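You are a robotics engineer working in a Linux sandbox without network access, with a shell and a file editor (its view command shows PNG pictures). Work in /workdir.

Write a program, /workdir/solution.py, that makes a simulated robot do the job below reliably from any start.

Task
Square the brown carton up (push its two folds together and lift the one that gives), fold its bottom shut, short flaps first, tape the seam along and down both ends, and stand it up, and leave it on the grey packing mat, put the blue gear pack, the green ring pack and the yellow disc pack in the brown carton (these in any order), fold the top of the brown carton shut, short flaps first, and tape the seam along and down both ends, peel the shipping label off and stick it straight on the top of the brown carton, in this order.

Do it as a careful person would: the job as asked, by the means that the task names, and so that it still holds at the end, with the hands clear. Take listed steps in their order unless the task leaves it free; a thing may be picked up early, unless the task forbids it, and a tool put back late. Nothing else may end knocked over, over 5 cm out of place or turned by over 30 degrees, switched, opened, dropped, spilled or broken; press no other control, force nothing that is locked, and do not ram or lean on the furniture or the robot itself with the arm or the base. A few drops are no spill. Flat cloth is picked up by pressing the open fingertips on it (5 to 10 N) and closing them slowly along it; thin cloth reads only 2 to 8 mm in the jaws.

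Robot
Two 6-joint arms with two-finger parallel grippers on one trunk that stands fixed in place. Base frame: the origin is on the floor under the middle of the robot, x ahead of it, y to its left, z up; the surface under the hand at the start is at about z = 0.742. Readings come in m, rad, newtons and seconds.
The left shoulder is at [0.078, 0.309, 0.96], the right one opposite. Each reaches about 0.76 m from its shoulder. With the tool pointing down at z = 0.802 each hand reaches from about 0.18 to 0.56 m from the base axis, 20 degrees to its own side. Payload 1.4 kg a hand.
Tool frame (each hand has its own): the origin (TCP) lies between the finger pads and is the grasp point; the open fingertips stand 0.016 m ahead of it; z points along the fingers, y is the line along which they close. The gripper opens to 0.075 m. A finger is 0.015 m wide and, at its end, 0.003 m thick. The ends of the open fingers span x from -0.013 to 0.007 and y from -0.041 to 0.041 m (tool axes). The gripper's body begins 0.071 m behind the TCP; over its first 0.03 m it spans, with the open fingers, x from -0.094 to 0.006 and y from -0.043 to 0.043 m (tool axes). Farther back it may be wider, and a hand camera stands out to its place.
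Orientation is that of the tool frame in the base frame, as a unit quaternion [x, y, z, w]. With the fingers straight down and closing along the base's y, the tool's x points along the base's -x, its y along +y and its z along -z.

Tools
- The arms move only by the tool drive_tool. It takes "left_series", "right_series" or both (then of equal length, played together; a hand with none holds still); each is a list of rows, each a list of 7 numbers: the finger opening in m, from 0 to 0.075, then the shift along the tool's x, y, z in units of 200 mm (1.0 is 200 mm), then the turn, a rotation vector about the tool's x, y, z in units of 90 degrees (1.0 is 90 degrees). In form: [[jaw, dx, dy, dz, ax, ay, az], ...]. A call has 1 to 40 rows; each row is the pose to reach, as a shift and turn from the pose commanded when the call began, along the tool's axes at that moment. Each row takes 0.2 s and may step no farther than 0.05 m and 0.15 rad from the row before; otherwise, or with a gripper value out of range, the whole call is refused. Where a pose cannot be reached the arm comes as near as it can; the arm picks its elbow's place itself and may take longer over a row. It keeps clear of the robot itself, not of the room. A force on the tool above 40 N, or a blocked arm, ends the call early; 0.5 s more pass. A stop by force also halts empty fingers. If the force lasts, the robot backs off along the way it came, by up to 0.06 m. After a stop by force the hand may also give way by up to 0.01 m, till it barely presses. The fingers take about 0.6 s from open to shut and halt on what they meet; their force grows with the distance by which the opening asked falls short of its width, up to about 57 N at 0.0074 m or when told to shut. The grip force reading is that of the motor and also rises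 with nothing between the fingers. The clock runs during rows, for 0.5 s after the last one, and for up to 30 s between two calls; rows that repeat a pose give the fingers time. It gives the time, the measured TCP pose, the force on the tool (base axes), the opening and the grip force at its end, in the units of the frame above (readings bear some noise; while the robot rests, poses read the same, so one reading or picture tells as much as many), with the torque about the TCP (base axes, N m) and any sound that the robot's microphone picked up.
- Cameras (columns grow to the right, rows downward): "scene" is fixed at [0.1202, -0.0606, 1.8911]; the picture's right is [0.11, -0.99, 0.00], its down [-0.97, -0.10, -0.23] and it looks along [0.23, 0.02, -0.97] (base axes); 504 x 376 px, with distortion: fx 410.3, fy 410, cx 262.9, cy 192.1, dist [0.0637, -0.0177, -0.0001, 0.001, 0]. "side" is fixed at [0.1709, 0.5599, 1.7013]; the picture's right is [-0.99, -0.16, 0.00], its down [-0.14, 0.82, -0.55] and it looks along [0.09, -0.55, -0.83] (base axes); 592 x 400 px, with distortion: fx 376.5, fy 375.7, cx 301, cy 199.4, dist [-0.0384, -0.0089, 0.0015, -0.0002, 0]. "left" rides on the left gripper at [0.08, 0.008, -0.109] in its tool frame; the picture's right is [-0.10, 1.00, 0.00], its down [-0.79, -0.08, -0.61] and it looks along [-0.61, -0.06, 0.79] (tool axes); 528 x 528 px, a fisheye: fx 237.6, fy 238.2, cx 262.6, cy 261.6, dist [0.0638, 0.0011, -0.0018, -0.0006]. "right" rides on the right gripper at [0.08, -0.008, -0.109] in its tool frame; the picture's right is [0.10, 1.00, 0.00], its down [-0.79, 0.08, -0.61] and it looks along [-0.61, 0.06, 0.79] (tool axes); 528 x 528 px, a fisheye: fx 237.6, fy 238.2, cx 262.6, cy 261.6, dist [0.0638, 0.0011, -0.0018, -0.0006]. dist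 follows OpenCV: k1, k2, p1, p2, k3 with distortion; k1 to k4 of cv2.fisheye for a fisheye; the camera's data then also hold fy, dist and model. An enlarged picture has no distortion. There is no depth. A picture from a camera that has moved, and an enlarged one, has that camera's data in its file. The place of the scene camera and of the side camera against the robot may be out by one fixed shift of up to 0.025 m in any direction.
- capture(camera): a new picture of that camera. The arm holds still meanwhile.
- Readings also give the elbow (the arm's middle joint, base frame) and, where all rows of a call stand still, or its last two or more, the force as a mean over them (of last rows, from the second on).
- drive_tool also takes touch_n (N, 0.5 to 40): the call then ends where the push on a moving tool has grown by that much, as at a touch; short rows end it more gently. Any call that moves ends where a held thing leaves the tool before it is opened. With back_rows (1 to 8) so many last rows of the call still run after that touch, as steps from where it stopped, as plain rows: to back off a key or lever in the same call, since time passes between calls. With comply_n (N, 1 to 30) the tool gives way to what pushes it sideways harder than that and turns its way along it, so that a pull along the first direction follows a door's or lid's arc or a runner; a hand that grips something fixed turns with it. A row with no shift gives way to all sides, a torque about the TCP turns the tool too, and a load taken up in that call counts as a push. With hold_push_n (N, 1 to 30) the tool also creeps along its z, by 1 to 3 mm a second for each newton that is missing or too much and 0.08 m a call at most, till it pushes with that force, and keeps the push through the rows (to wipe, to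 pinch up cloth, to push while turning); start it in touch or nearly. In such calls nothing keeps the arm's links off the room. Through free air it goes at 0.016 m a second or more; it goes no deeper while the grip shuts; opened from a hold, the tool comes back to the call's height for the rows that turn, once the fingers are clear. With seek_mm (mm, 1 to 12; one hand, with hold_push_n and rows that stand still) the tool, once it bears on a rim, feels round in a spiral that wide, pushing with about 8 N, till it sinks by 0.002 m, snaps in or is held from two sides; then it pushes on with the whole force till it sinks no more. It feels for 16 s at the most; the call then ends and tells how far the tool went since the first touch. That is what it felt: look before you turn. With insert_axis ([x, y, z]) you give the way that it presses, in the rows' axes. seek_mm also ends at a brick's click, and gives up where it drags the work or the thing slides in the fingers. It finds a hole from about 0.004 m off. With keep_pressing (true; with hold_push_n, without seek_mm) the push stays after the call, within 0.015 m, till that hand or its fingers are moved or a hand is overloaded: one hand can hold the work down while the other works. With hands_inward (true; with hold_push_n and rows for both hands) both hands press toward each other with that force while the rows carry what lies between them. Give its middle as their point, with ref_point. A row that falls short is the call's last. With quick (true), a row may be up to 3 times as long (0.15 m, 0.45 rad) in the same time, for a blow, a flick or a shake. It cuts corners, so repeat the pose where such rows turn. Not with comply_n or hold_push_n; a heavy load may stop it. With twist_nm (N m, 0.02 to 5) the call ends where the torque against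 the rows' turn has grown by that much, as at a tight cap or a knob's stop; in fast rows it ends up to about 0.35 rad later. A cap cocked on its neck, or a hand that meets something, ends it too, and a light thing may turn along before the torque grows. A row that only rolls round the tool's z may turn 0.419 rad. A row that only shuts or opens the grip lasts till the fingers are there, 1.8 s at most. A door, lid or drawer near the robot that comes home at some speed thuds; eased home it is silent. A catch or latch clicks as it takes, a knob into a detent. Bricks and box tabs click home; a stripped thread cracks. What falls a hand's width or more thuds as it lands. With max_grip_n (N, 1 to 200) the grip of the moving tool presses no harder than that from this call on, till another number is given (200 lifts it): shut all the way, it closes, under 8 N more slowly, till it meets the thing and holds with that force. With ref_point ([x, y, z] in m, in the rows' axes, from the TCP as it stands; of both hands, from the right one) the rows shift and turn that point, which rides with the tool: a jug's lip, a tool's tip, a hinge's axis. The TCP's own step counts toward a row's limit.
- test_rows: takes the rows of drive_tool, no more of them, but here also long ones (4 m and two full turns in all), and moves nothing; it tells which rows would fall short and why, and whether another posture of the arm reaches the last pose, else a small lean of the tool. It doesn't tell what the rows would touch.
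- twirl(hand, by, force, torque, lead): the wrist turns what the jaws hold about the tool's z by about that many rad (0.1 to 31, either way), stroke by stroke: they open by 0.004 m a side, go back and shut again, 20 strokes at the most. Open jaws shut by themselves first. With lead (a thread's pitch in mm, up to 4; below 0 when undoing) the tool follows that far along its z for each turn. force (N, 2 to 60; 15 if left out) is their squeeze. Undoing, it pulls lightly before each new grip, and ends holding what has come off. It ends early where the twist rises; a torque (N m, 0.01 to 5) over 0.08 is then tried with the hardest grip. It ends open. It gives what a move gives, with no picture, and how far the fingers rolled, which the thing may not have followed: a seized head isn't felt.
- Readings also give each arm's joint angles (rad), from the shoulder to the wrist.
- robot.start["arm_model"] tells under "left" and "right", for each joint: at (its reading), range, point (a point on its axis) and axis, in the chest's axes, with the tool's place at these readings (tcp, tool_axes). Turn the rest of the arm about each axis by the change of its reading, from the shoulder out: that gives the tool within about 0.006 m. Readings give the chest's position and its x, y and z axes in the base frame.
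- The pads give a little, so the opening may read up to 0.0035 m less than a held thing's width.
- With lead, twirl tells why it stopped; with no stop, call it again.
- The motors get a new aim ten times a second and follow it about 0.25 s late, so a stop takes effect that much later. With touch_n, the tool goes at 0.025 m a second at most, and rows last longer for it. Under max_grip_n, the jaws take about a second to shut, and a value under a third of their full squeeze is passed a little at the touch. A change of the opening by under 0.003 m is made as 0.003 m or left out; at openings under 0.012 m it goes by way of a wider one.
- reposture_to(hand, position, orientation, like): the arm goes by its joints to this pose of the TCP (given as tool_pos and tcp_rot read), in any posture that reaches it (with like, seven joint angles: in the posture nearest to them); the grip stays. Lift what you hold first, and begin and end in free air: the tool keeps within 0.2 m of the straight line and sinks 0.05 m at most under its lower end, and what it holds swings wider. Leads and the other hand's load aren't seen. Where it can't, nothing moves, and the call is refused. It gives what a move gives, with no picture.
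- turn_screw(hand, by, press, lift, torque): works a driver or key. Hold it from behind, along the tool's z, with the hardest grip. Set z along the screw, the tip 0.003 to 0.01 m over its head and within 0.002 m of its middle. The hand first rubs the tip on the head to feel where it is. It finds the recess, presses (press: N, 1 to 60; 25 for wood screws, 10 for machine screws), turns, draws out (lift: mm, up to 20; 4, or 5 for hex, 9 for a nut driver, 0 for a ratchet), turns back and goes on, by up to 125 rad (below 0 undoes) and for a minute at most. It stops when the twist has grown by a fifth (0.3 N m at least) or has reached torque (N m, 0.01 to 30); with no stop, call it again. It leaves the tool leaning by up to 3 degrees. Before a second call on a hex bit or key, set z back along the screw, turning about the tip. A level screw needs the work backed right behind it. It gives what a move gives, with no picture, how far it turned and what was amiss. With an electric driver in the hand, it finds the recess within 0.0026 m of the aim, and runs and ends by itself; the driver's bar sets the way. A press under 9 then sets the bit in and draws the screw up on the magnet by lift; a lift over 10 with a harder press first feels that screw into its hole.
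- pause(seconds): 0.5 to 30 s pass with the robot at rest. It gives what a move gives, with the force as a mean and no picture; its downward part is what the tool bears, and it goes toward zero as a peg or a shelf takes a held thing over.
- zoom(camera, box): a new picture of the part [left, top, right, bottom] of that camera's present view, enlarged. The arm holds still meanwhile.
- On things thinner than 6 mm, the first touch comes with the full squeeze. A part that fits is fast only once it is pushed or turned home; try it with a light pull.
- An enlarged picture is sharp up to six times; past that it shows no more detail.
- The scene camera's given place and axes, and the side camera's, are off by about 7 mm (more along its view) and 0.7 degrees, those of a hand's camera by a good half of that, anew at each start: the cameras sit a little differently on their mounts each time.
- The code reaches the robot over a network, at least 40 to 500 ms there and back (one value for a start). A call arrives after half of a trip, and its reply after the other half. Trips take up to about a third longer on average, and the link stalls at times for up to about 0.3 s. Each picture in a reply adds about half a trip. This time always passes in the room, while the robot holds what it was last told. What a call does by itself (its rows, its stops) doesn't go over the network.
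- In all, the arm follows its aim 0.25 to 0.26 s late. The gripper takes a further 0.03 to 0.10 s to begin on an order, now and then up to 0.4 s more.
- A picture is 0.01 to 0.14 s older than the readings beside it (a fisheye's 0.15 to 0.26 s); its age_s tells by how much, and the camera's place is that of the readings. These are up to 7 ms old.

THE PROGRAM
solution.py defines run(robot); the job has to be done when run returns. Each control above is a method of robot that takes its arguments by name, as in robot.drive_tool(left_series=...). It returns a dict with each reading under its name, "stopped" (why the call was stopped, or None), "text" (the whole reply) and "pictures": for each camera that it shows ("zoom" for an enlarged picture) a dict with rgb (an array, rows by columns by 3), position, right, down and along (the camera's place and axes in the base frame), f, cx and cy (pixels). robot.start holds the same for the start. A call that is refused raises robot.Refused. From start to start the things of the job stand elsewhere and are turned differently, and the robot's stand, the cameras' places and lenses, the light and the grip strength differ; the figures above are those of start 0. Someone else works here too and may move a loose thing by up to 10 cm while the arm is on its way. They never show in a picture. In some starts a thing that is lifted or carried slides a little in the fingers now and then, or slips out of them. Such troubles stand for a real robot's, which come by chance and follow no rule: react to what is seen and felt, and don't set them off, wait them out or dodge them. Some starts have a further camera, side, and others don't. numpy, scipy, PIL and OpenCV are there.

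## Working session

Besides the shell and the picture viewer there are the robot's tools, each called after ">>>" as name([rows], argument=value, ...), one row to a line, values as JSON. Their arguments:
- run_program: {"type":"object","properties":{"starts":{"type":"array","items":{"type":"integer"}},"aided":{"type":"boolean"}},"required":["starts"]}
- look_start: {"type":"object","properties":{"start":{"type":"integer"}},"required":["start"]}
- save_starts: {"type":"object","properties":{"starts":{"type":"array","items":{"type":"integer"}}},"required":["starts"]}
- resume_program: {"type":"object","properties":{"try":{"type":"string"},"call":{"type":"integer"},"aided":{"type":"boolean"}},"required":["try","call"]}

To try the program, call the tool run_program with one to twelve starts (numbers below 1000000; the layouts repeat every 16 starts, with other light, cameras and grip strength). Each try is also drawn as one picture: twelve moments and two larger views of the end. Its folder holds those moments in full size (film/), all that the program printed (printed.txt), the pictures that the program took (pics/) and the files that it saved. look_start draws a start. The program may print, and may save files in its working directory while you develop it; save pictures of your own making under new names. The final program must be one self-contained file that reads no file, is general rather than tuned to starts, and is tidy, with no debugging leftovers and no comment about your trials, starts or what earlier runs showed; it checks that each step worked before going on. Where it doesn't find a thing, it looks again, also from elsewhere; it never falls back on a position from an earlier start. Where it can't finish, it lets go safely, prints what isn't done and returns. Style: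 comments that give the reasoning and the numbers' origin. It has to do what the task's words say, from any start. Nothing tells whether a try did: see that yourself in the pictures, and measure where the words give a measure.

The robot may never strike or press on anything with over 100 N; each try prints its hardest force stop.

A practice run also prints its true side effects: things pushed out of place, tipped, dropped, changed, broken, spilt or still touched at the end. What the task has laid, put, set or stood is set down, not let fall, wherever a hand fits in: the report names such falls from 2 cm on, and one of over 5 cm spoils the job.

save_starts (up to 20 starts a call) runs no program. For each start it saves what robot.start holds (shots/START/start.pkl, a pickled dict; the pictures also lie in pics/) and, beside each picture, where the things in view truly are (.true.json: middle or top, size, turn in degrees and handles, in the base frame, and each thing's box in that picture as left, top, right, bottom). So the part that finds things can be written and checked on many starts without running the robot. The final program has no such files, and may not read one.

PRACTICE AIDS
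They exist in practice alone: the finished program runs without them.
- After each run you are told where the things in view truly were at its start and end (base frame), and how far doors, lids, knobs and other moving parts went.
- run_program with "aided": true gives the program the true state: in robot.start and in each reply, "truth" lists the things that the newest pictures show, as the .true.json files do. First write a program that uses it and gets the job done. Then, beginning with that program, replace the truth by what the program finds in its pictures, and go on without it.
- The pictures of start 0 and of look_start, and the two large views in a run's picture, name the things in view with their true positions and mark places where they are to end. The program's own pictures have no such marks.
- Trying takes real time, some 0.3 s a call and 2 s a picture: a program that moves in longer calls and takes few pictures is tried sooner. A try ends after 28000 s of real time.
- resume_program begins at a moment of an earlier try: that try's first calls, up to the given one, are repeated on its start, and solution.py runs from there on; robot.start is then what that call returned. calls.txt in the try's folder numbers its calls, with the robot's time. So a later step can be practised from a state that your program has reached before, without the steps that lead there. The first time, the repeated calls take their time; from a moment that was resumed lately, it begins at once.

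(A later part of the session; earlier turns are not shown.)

```bash
cd /workdir && sed -n '1,170p' prog/p8_fill.py
```

```text
# ---------------------------------------------------------------------------------------------------------
# The packs. The hand fits into the carton only straight down, lengthwise and within 0.009 m of its middle, and
# the short top flaps need both ends free. So the first long pack is pushed aside, the second one takes its
# place, and the small one goes on top of that.
# ---------------------------------------------------------------------------------------------------------
FLOOR = 0.007               # over the mat: two layers of flaps
PACK_OPENING, PACK_SQUEEZE = 0.066, 35
OVER_FLAPS = MAT_Z + 0.235  # a height of the TCP at which a held pack clears the open flaps


def pack_grip(pack, tilt=0, along=0):
    """In the pack's frame: the fingers close across its width and reach 0.014 m down its sides."""
    return holding(np.multiply.outer(along, X) + Z * (pack.halves[0, 2] - 0.014), attitude(0, tilt))


def alike(pack, share):
    """One of the poses in which the pack would lie just as it does, for a share from 0 to 1."""
    count = 2 if pack.halves[0, 0] > 1.2 * pack.halves[0, 1] else 4
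    return pack.pose @ pose(0 * Z, turn(Z, np.floor(share * count) * 360 / count))


def way_down(tools, lean):
    """From over the open flaps down to poses of the right hand. So high up, its wrist may have to lean outward."""
    outward = unit((place(tools) - ARM_BASE["right"]) * (1, 1, 0))
    tops = np.concatenate([(OVER_FLAPS - place(tools)[..., 2:]) * Z, np.cross(outward, Z) * np.radians(lean)[..., None]], -1)
    return np.stack([nudged(tools, tops * np.repeat(shares, 3)) for shares in ((1, 1), (0.65, 0.25), (0.3, 0), (0, 0))], -3)


def brushed(carton):
    """The carton's boxes, for a wrist that may brush the edges of the long flaps, which give."""
    return carton.posed(front=carton.angle("front") - 3, back=carton.angle("back") - 3).boxes()


def descend(rig, arm, top, bottom):
    """Goes down into the carton bit by bit, and up again if the wrist lands on the edge of a flap."""
    rig.settle(arm, top, 0.002, step=0.015)
    for T in blend(top, bottom, np.linspace(0, 1, 5)[1:, None]):
        rig.move({arm: T}, step=0.012, least=2)
        if arm.lag()[2] < -0.012:
            rig.move({arm: top})
            raise Mishap("the wrist has met a flap")


def inside(carton, pack):
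    """Where the pack lies in the carton (along, across, up), or None if it isn't in there."""
    at = carry(inverse(carton.foot), place(pack.pose))
    return at if (np.abs(at) < (LENGTH / 2, WIDTH / 2, 2 * SHORT_CREASE)).all() else None


def take_pack(rig, arm, pack, like, grip):
    pack.pose = like
    pick_up(rig, arm, pack, like @ grip, PACK_OPENING, 2 * pack.halves[0, 1], PACK_SQUEEZE)


def upright_grips(rig, pack, poses):
    """How well the right hand could take the pack from straight above at each of these poses."""
    grips = poses @ pack_grip(pack)
    return np.minimum(*(rig.freedom(rig.right, T, PACK_OPENING, but=[pack.name], beside=FAR_AWAY)
                        for T in (grips, poised(grips))))


def free_spots(rig, pack):
    """Poses on the table, the freest first: all of them, and those at which the right hand takes the pack upright."""
    near = max(0.25, rig.mat[0, 3] - 0.18)      # the table ends 0.23 m before the mat's middle
    spots = flat_pose(*np.mgrid[near:near + 0.17:0.02, -0.08:0.24:0.02, 0:360:22.5].reshape(3, -1), pack.rest_z)
    gap = np.min([box_gaps(carry_spheres(spots, pack.spheres), box).min(1) for box in rig.obstacles([pack.name, "table"])], 0)
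    spots = spots[np.argsort(-gap)][:max((gap > 0.025).sum(), 1)]
    return spots, spots[upright_grips(rig, pack, spots) > 0.6]


def bring_pack(rig, pack, spots):
    """A leaning hand reaches farther. It brings the pack to one of the spots."""
    def make(share, tilt, along, rank, way_round):
        likes, grips = alike(pack, share), pack_grip(pack, tilt, along * (pack.halves[0, 0] - 0.016))
        goals = spots[(rank * len(spots)).astype(int)] @ flat_pose(0, 0, 180 * (way_round > 0), 0)
        way = np.stack([likes @ grips, goals @ grips], 1)
        return np.concatenate([way, poised(way)], 1), likes, goals, grips

    arm, (_, like, goal, grip) = first_of(lambda arm: (arm, rig.plan(
        arm, f"bring the {pack.name}", make, [(0, 1), (-35, 10, 60), (-1, 0, 1), (0, 0, 0.999), (-1, 1)],
        dict.fromkeys(range(4), {}), gap=PACK_OPENING, but=[pack.name], beside=FAR_AWAY)), rig.arms)
    rig.park(rig.other(arm))
    take_pack(rig, arm, pack, like, grip)
    rig.travel(arm, hovering(goal, 0.04) @ inverse(arm.load))
    set_down(rig, arm, goal, PACK_OPENING)


def lower_pack(rig, carton, across, floor):
    """Takes the held pack down through the middle of the opening, then over to `across`, and sets it down."""
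    arm, pack = rig.right, rig.right.held
    opening = 2 * pack.halves[0, 1] + 0.007
    packs = [thing.name for thing in rig.things if thing.name.endswith("pack")]
    above = 0.005 * (floor == FLOOR)        # any deeper, the wrist would land on the edge of the front flap

    def make(way_round, along, middle, lean):
        # A pack that has sunk or tipped in the fingers touches down with its lowest corner.
        below = carry(arm.load, pack.halves[0] * list(itertools.product((-1, 1), repeat=3)))[:, 2].max()
        puts = pose(np.c_[along, middle, 0 * along + floor + below], attitude(180 * (way_round > 0), 0))
        return way_down(carton.foot @ hovering(puts, 0.014), lean), carton.foot @ shifted(puts, np.outer(across - middle, Y))

    def plan():
        return rig.plan(arm, f"put the {pack.name} in", make, [(-1, 1), (-0.012, 0, 0.012), (-0.01, 0, 0.01), (0, 0, 30)],
                        dict.fromkeys(range(4), {}), gap=opening, but=["carton", *packs], touched=brushed(carton),
                        beside=FAR_AWAY)

    rig.travel(arm, plan()[0][0])
    see_held(rig, arm)
    confirm(rig, arm, carton)
    way, put = plan()
    arm.point = TIP
    rig.travel(arm, way[0])
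    descend(rig, arm, way[1], blend(*way[2:], 0.6))
    rig.move({arm: hovering(put, 0.025)}, step=0.012)
    watch(rig, arm)  #dev
    set_down(rig, arm, put @ arm.load, opening, above)
    rig.move({arm: way[1::-1]}, step=0.02)


def look_inside(rig, carton, pack):
    """Looks from straight above, past the open flaps, and corrects the poses of the carton and of the pack."""
    arm = rig.right

    def make(azimuth, tilt, roll, height):
        tools = holding(carry(carton.foot, np.outer(height, Z)), attitude(azimuth, tilt, roll), camera_place(arm.name))
        return [only(in_sight(arm, tools, carton.corners()[:32]) > 0.95, tools[:, None])]

    tools, = rig.plan(arm, "look into the carton", make, [(-180, 180), (0, 15, 45), (-180, 180), (0.3, 0.34, 0.4)], {0: {}})
    rig.travel(arm, tools[0])
    view, before = take_view(rig, arm), carton.pose
    carton.fit([view], np.r_[on_table(0.01, 4), np.full(9, 2)], reaches=(14, 10, 7, 5, 3))
    report(rig, carton, [view], (before, 0))  #dev
    pack.pose = carton.pose @ inverse(before) @ pack.pose
    old = pack.pose  #dev
    shift, yaw = (0.008, 8) if pack.share else (0.03, 45)       # one that has fallen in may lie anyhow
    pack.fit([view], np.r_[shift, shift, 0.003, np.radians([2, 2, yaw])], (1000, 300, 300))
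    report(rig, pack, [view], (old, 0))  #dev


def push_aside(rig, carton, pack, side):
    """The shut fingertips go down beside the pack and push it to a long wall."""
    arm, (along, across, up) = rig.right, inside(carton, pack)
    behind, last = side * across - pack.halves[0, 1], WIDTH / 2 - 2 * pack.halves[0, 1]
    # 0.01 m above their end, where they meet the pack's edge, the fingers are 0.009 m thick on either side.
    track = np.array([(np.clip(along, -0.006, 0.006), side * b, up + pack.halves[0, 2] + z) for b, z in (
        (behind - 0.016, 0.01), (behind - 0.016, -0.01), (behind - 0.009, -0.01), (last - 0.009, -0.01), (last - 0.018, 0.01))])

    def make(way_round, first, second, lean):
        leans = side * (np.outer(first, (1, 1, 1, 0, 0)) + np.outer(second, (0, 0, 0, 1, 1)))
        way = carton.foot @ holding(track, turn(X, leans) @ attitude(180 * (way_round > 0), 0)[:, None])
        return [np.concatenate([way_down(way[:, 0], lean), way[:, 1:-1], way_down(way[:, -1], lean)[:, ::-1]], 1)]

    way, = rig.plan(arm, f"push the {pack.name} aside", make, [(-1, 1), (-20, -5, 5), (-5, 0, 15), (0, 0, 30)],
                    dict.fromkeys((0, 1, 2, 4, 6, 9, 10), {}), 0.05, gap=0, but=["carton", pack.name],
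                    touched=brushed(carton), beside=FAR_AWAY)
    arm.point = TIP
    rig.travel(arm, way[0], 0)
    descend(rig, arm, way[1], way[3])
    rig.settle(arm, way[3], 0.002)
    rig.move({arm: way[4:6]}, step=0.005)
    rig.move({arm: way[6]}, {arm: FRICTION * 9.81 * pack.mass * side * carton.pose[:3, 1]}, step=0.004, rest=3)
    watch(rig, arm)  #dev
    rig.move({arm: way[7:]}, {arm: np.zeros((4, 3))}, step=0.02, least=2)
    pack.pose = shifted(pack.pose, side * (last - behind) * carton.pose[:3, 1])


# ---------------------------------------------------------------------------------------------------------
# The label. The leaflet shows it square to the seam, between the seam and a long edge.
# ---------------------------------------------------------------------------------------------------------
```

View /workdir/runs/110_start110/film.png

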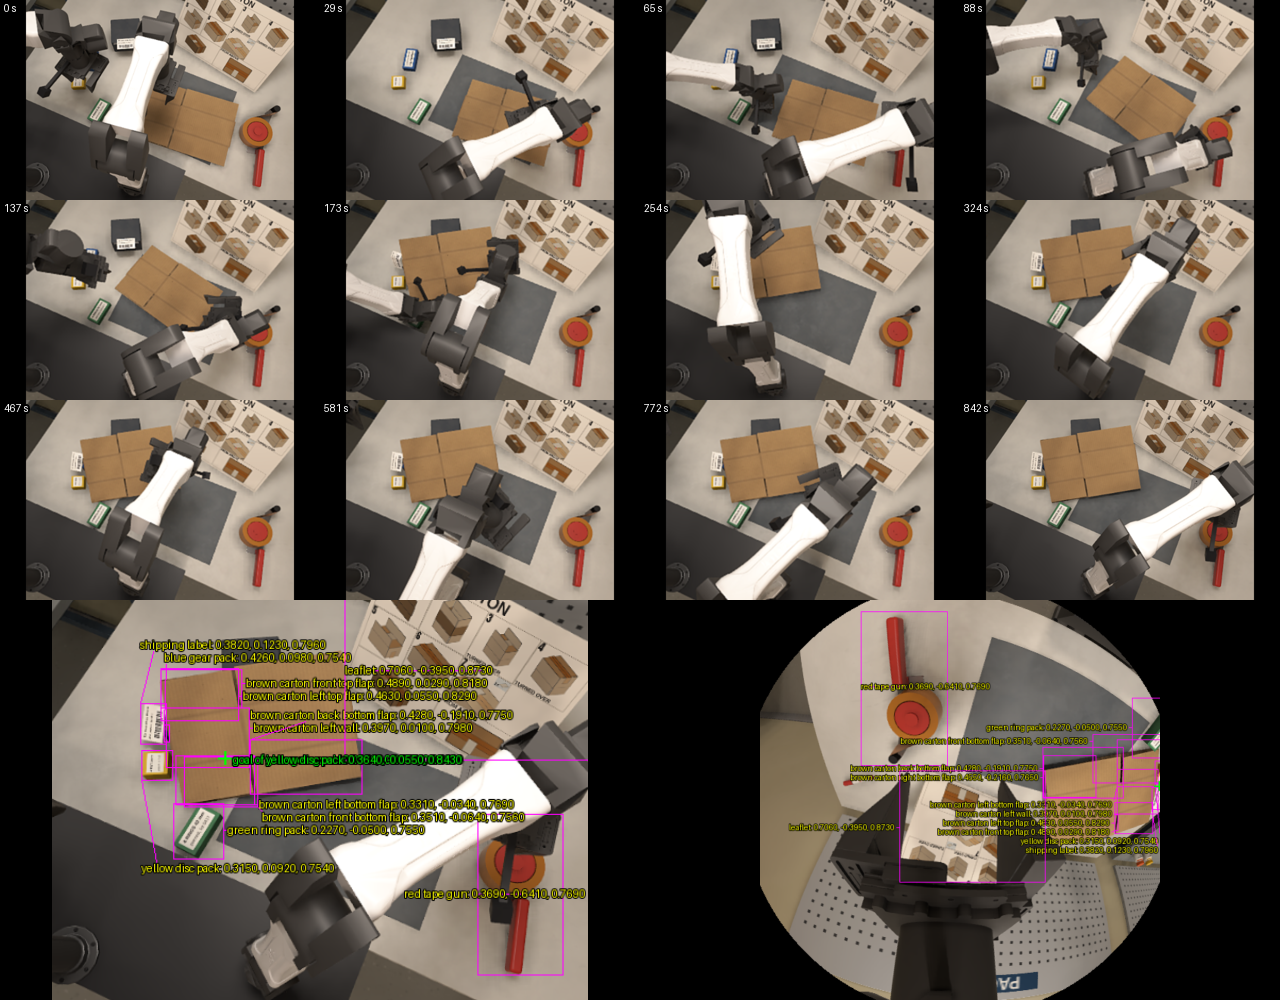

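```bash
cd /workdir && cat prog/p5_carton.py; sed -n 60,82p runs/110_start110/calls.txt | cut -c1-150; ls runs/110_start110 runs/110_start110/film
```

```text
# ---------------------------------------------------------------------------------------------------------
# Handling the carton
# ---------------------------------------------------------------------------------------------------------
def see_carton(rig, carton, shift=0.008, yaw=4, shear=3, scan=(), others=()):
    views = see(rig, carton, rig.arms, shift, yaw, np.r_[shear, np.full(8, 2)], scan, others)
    if carton.standing and carton.pose[1, 0] > 0:       # the front is the long wall that faces the robot
        vars(carton).update(vars(carton.half_turned()))
    return views


def check_carton(rig, arm, carton):
    """A last look from where the hand waits, since someone may have moved the carton meanwhile. From so near, little
    of it may show, so it counts as moved only if it fits clearly better elsewhere."""
    views, here, there, loose = [take_view(rig, arm)], copy.copy(carton), copy.copy(carton), np.full(9, 2)
    here.fit(views, np.r_[on_table(0.002, 1), loose], reaches=(8, 5, 3))
    merit = here.merit(views)
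    checked(rig, carton, here, views, merit)  #dev
    if merit < 0.45:
        there.fit(views, np.r_[on_table(0.05, 10), loose], (1000, 400, 400, 400), (12, 8, 5, 3))
        note('      elsewhere %.2f' % there.merit(views), fmt(place(there.pose) - place(carton.pose)))  #dev
        if there.merit(views) > merit + 0.25 and norm(place(there.pose) - place(carton.pose)) > 0.015:
            raise Mishap("the carton is no longer where it was")


def pinch(rig, arm, way):
    """Closes on a flap at the second pose of the way, from where the hand waits at the first."""
    arm.point, opening = 0 * Z, arm.jaw
    rig.move({arm: way[1]}, step=0.012, rest=1)
    rig.set_jaw(arm, 0, max_grip_n=200)
    if not 0.0005 < arm.gap < 0.007:        # the card reads about 0.003
        rig.set_jaw(arm, opening)
        rig.move({arm: way[0]})
        raise Mishap("the flap wasn't caught")


def toward_leaflet(rig, carton, feet):
    """By how much the carton, in these poses, comes too near the leaflet's foot. That lies 0.19 m behind the mat's
    middle and to the right of it."""
    corners = carry(inverse(rig.mat) @ feet @ inverse(carton.foot), carton.corners())
    return np.where(corners[..., 1] < 0.05, corners[..., 0] - 0.18, 0).max(1)


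def slide_flat(rig, carton, goal):
    """Takes the flat carton between two fingertips, by its folds or its flaps' edges, and slides it toward the
    goal, turning it by 40 degrees at most. Pressed on from above, it would stick to the mat."""
    by = np.clip(wrap(heading(goal[:3, 0]) - carton.yaw), -40, 40)
    flanks = np.array([(x, y, -1) for x in (0, -1) for y in (-0.47, 0.47)]).T      # the shut fingers' edges

    def grip(arm, feet, quarters, offset, choosy):
        rightward, forward = (turn(Z, -90 * quarters) @ v for v in (X, Y))
        inward = -MIRROR[arm.name] * rightward
        spot = offset * forward - inward * (LONG_CREASE + FLAP if quarters % 2 else (LENGTH + WIDTH) / 2)
        low = spot[0] < -0.1        # the right part of the flat stands 5 mm off the mat
        spot[2] = 0 if low else 0.0055
        track = np.vstack([carry(feet[0], spot - 0.016 * inward + [0.035 * Z, 0 * Z]), carry(feet, spot)])
        normals, ahead = axes(feet) @ inward, track[-1] - track[2]

        def make(azimuth, tilt, roll):
            R = attitude(heading(track[4] - ARM_BASE[arm.name]) + azimuth, tilt, roll)
            points = leading(R, normals[2])
            rise = rise_of(R, points)
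            # The tip has to meet the low edge with its very end, or with a flank that doesn't hang over it.
            good = ((normals[::4] @ R @ flanks / (R @ flanks)[:, 2:]).max((1, 2)) < 0.3) & (rise < 0.0045 - 0.0025 * low)
            # A finger that is pushed along point first digs in where it touches the mat.
            firm = gripping(R, normals[0]) & gripping(R, normals[-1]) & (R[..., 2] @ ahead < 0.15 * norm(ahead) + 0.003)
            return only(good & (firm | (not choosy)), holding(track + rise[:, None, None] * Z, R[:, None], points[:, None])), points

        return *rig.plan(arm, "slide the carton", make, [(-140, 0, 140), (0, 25, 55), (-180, 180)],
                         dict.fromkeys((0, 1, 4, 6), {}), gap=0, but=["carton"], beside=FAR_AWAY), normals, 3 * normals - 1.5 * low * Z

    def plan(option):
        choosy, share, quarters, offset = option
        feet = blend(carton.foot, flat_pose(*place(goal)[:2], carton.yaw + by, MAT_Z), np.linspace(0, share, 5)[:, None])
        excess = toward_leaflet(rig, carton, feet)
        feet = shifted(feet, -np.outer(np.maximum(excess - max(excess[0], 0), 0), X))
        return {arm: grip(arm, feet, quarters, offset, choosy) for arm in rig.arms}, feet[-1]

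    askew = (carton.yaw + by / 2 + 90) / 90
    sides = sorted((n for n in range(-4, 5) if abs(n - askew) < 0.7), key=lambda n: abs(n - askew))
    grips, end = first_of(plan, list(itertools.product((True, False), (1, 0.5), sides, (0, -0.045, 0.045, -0.09, 0.09))))
    for arm, (way, arm.point, _, _) in grips.items():
        rig.travel(arm, way[0], 0)
        check_carton(rig, arm, carton)
        rig.settle(arm, way[1], step=0.012)
    rig.move({arm: shifted(way[2], 0.003 * normals[0]) for arm, (way, _, normals, _) in grips.items()},
             {arm: pushes[0] * Z for arm, (_, _, _, pushes) in grips.items()}, step=0.005)
    rig.move({arm: way[2:] for arm, (way, _, _, _) in grips.items()},
             {arm: pushes for arm, (_, _, _, pushes) in grips.items()}, step=0.01, least=3, rest=2)
    for _ in range(2):      # friction holds the soft arms back along the carton's edges
        along = np.cross(Z, grips[rig.left][2][-1])
        behind = {arm: along * (along @ (carry(way[-1], arm.point) - arm.where())) for arm, (way, _, _, _) in grips.items()}
        note('   lag', *(fmt(b) + fmt(-arm.lag()) + fmt(arm.force, 1) for arm, b in behind.items()))  #dev
        if max(map(norm, behind.values())) > 0.004:
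            rig.move({arm: shifted(arm.aim, lag) for arm, lag in behind.items()}, step=0.005, rest=1)
    rig.move({arm: shifted(way[-1], np.array([0 * Z, -0.01 * normals[-1], 0.04 * Z - 0.01 * normals[-1]]))
              for arm, (way, _, normals, _) in grips.items()}, {arm: np.zeros((3, 3)) for arm in grips}, least=2)
    carton.lay(*place(end)[:2], heading(end[:3, 0]), False)


def plan_squaring(rig, carton, enough=0):
    """The lower long flap stands 4 mm proud of the short flap above it. The left fingertip pins that ledge
    while the right hand pushes the right fold in and lifts it. The creases spring back by about 50 degrees,
    so the walls are led on to their stop at 135. Gives each hand's way and the point of it that touches."""
    left, right = rig.arms
    shear = carton.form[0]
    wall = carton.foot @ pose(-X * WIDTH / 2 * cosd(shear))     # under the middle of the front wall
    ledge = -SHORT_CREASE - FLAP
    swept = wall @ pose((-0.1, 0, 0.08)), vec(0.2, -ledge, 0.07)        # by the rising flaps

    def make_pin(along, azimuth, tilt, roll):
        # The tip slides in just over the lower flap, till it has pushed the edge of the upper one on by 3 mm.
        R = attitude(carton.yaw + azimuth, tilt, roll)
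        points = leading(R, wall[:3, 1])
        spots = np.c_[along, 0 * along + ledge, 0.0045 + rise_of(R, points)]
        track = spots[:, None] + [(0, -0.018, 0.025), (0, -0.014, 0), (0, 0.003, 0)]
        return holding(carry(wall, track), R[:, None], points[:, None]), points

    pin = rig.plan(left, "pin the carton", make_pin, [(-0.03, 0.015, 0.022), (45, 65, 85), (35, 50, 56), (-105, -90, -75)],
                   {0: {}, 1: {}, 2: {"touched": [swept]}}, enough, gap=0, but=["carton"], beside=FAR_AWAY)

    # The lower one of the open right fingers slips under the fold and follows the right wall round its crease.
    angles = np.linspace(max(shear - 10, 0), 138, 15)
    radius = WIDTH - 0.012 - 0.0002 * np.minimum(angles, 90)
    arc = np.c_[LENGTH / 2 + radius * cosd(angles), 0 * angles, 0.003 + radius * sind(angles)]
    arc = np.vstack([arc[0] + (0.03, 0, 0.025), arc[0] + X * 0.027, arc])

    lower = TIP - Y * (OPEN / 2 + 0.0015)

    def make_lift(across, azimuth, tilt):
        return [holding(carry(wall, across[:, None, None] * Y + arc), attitude(carton.yaw + azimuth, tilt, -90)[:, None], lower)]

    lift = rig.plan(right, "lift the fold", make_lift, [(-0.04, -0.025, 0), (110, 135, 140), (35, 45, 55)],
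                    {0: {"but": ()}, 1: {}, 2: {}, 11: {}, 16: {}}, enough, gap=OPEN, but=["carton"],
                    beside=left.spheres(left.joints(pin[0][2])[0], 0))
    return pin, (*lift, lower), wall, angles


def square_up(rig, carton):
    left, right = rig.arms
    (pin, left.point), (lift, right.point), wall, angles = plan_squaring(rig, carton)
    # Each of the four creases resists with some 0.2 N m more once it has yielded.
    pushes = np.interp(angles, (20, 90), (0, 5))[:, None] * np.c_[-sind(angles), 0 * angles, cosd(angles)] @ axes(wall).T
    rig.travel(right, lift[0], OPEN)
    rig.travel(left, pin[0], 0)
    for arm in right, left:
        check_carton(rig, arm, carton)
    rig.settle(left, pin[1], step=0.012)
    rig.shift(left, place(pin[2]) - place(pin[1]), step=0.004)
    rig.move({left: shifted(pin[2], -Z * 0.002)}, {left: 2 * wall[:3, 1] - 8 * Z}, least=4, rest=1)
    rig.settle(right, lift[1], step=0.012)
    vars(carton).update(vars(carton.sheared(84)))
    rig.move({right: lift[2:6]}, {right: pushes[:4]}, step=0.005, rest=1)
    rig.move({right: lift[6:]}, {right: pushes[4:]}, step=0.008, rest=6)
    watch(rig, right, left)  #dev
    back = [k for k in range(13, -1, -1) if angles[k] > 65]
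    rig.move({right: lift[2:][back]}, {right: 0 * Z}, step=0.012)
    rig.move({left: [pin[2], pin[0]], right: [right.aim, shifted(right.aim, wall[:3, 0] * 0.03)]},
             {left: np.zeros((2, 3))}, least=2)


def stand_up(rig, carton, goal):
    """The right hand pinches the upper long flap, carries the lying carton to the goal and swings it up onto its
    far end. The wrist can't make the whole quarter turn, so the hand begins ahead of the flap. In the air the
    carton's weight bends that flap by some 11 degrees; it lands on its front edge and is tipped upright on that."""
    arm = rig.right
    edge = vec(0, -WIDTH / 2 - THICK, -LONG_CREASE - (THICK / 2 if carton.form[5] > 45 else FLAP))
    angles, lifts = vec(0, 15, 35, 55, 70, 70, 80, 90), vec(0, 0.02, 0.035, 0.035, 0.03, 0, 0, 0)
    edges = blend(carton.foot @ pose(-Y * edge[2]), goal @ pose(Y * edge[1]), vec(0, 0.05, 0.4, 0.8, 1, 1, 1, 1)[:, None])
    poses = edges @ pose(np.outer(lifts, Z), turn(X, 90 - angles)) @ pose(-edge)
    crease = vec(WIDTH / 2 * cosd(carton.form[0]), WIDTH / 2 + THICK / 2, LONG_CREASE)
    level = carton.pose @ pose(crease, turn(X, carton.form[3]))

    def make(along, height, swing, ahead, behind, side):
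        grips = pose(np.c_[along, 0 * along, height], turn(Y, swing) @ turn(Z, (side > 0) * 180) @ DOWN)
        leads = (np.outer(ahead, (1, 0.8, 0.4, 0, 0, 0, 0, 0)) - np.outer(behind, (0, 0, 0, 0, 0, 0, 0.4, 1))
                 + (0, 3, 8, 12, 11, 8, 3, 0))
        ways = poses @ pose(crease, turn(X, -leads)) @ grips[:, None]
        first, back = pose(place(level @ grips), axes(ways[:, 0])), (FLAP + 0.026 - height)[:, None]
        return [np.concatenate([shifted(first, back * level[:3, 2])[:, None], first[:, None], ways,
                                shifted(ways[:, -1], back * (Z - 0.5 * goal[:3, 1]))[:, None]], 1)]

    way, = rig.plan(arm, "stand the carton up", make,
                    [(-0.05, 0.01, 0.07), (0.03, 0.042, 0.055), (-25, 0, 45), (15, 22, 32), (0, 2, 14), (-1, 1)],
                    {0: {}, 1: {"but": ()}, 3: {}, 6: {}, 9: {}, 10: {}}, gap=0.06, but=["carton"], beside=FAR_AWAY)
    arm.point = 0 * Z
    rig.park(rig.left)
    rig.travel(arm, way[0], 0.06)
    check_carton(rig, arm, carton)
    pinch(rig, arm, way)
    rig.move({arm: way[2:7]}, step=0.012, rest=2)
    watch(rig, arm)  #dev
    rig.move({arm: way[7:-1]}, step=0.008, rest=2)
    watch(rig, arm)  #dev
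    rig.set_jaw(arm, 0.04)
    rig.move({arm: way[-1]})
    carton.lay(*place(goal)[:2], heading(goal[:3, 0]), True)


def roll_over(rig, carton, goal):
    """Two fingertips squeeze the end walls of the half-shut carton at its centre of mass, 0.012 m toward its open
    end. They lift it and turn a quarter turn with it, its top away from the robot; their pads' friction is enough to
    take it along."""
    axle = pose(carry(carton.pose, (0.012 if carton.form[5] > 45 else -0.012) * Z), turn(Z, wrap(carton.yaw + 90, 180) - 90))
    corners = carry(inverse(axle), carton.corners())
    # The wrists can't make the whole turn; the mat tips the carton through the last 15 degrees.
    frames = blend(axle, goal, np.linspace(0, 1, 5)[:, None]) @ pose(0 * Z, turn(X, -np.linspace(0, 75, 5)))
    frames[:, 2, 3] = MAT_Z + 0.014 - (axes(frames) @ corners.T)[:, 2].min(1)
    frames = np.array([axle, *frames, frames[-1]])
    frames[-1, 2, 3] = MAT_Z - 0.004 + corners[:, 1].max()

    def grip(arm):
        inward = -MIRROR[arm.name] * X
        walls, normals = frames @ pose(-inward * (LENGTH / 2 + THICK)), axes(frames) @ inward
        first, last = (shifted(walls[k], 0.02 * Z - 0.03 * normals[k]) for k in (0, -1))
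        track = np.array([first, *walls, last])

        def make(ahead, tilt, roll):
            R = turn(X, ahead) @ attitude(heading(inward), tilt, roll)
            points = leading(R, inward)
            return only(gripping(R, inward) & (inward @ R[..., 2].T > 0.55), track @ holding(0 * Z, R, points)[:, None]), points

        checks = {k: {"touched": [(frames[np.clip(k - 1, 0, 6)], vec(LENGTH / 2 + THICK, 0.125, 0.125))]}
                  for k in (0, 1, 2, 4, 6, 7, 8)}
        return *rig.plan(arm, "roll the carton over", make, [(20, 65, 110), (33, 42, 50), (-180, 180)], checks,
                         gap=0, but=["carton"], beside=FAR_AWAY), normals

    def lead(part, squeeze, **options):
        rig.move({arm: way[1:-1][part] for arm, (way, _, _) in grips.items()},
                 {arm: squeeze * (inward[part] + 0.1 * Z) for arm, (_, _, inward) in grips.items()}, **options)
        swung(rig)  #dev
        # Without the carton between them, the soft arms close in by 0.03 m.
        return norm(rig.left.where() - rig.right.where()) > LENGTH - 0.01

    grips = {arm: grip(arm) for arm in rig.arms}
    for arm, (way, arm.point, inward) in grips.items():
        rig.travel(arm, way[0], 0)
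        check_carton(rig, arm, carton)
        rig.settle(arm, shifted(way[1], -0.008 * inward[0]), 0.002, step=0.012)
    lead(0, 1, step=0.004)
    held = (lead(0, 6, least=3, rest=1) and lead(1, 6, step=0.008) and lead(slice(2, 6), 6, least=5, rest=1)
            and lead(6, 6, step=0.006, rest=2))
    rig.move({arm: arm.aim for arm in grips}, dict.fromkeys(grips, 0 * Z), least=3)
    rig.move({arm: shifted(arm.aim, place(way[-1]) - place(way[-2])) for arm, (way, _, _) in grips.items()}, step=0.01)
    vars(carton).update(vars(carton.tumbled()[2 if carton.standing else 0]))
    carton.lay(*place(goal)[:2], heading(goal[:3, 0]), carton.standing)
    if not held:
        raise Mishap("the carton has slipped")
60 128.9 s drive_tool
61 132.5 s drive_tool
62 134.1 s drive_tool
63 137.2 s drive_tool
64 137.5 s capture
65 140.7 s drive_tool
66 141.0 s capture
67 146.3 s drive_tool
68 149.0 s drive_tool
69 149.3 s capture
70 149.8 s capture
71 151.6 s drive_tool
72 152.8 s drive_tool
73 154.0 s drive_tool
74 155.8 s drive_tool
75 157.5 s drive_tool
76 159.2 s drive_tool
77 164.4 s drive_tool
78 173.5 s drive_tool
79 174.4 s reposture_to
80 175.4 s reposture_to
81 177.2 s drive_tool
82 179.6 s drive_tool
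runs/110_start110:
calls.txt
check_31.pkl
check_37.pkl
check_50.pkl
check_51.pkl
check_69.pkl
check_70.pkl
film
film.png
log.txt
look_27.pkl
look_29.pkl
look_47.pkl
look_66.pkl
pics
printed.txt
solution.py
state_29.pkl
state_47.pkl

runs/110_start110/film:
00_0s.png
01_29s.png
02_65s.png
03_88s.png
04_137s.png
05_173s.png
06_254s.png
07_324s.png
08_467s.png
09_581s.png
10_772s.png
11_842s.png
```

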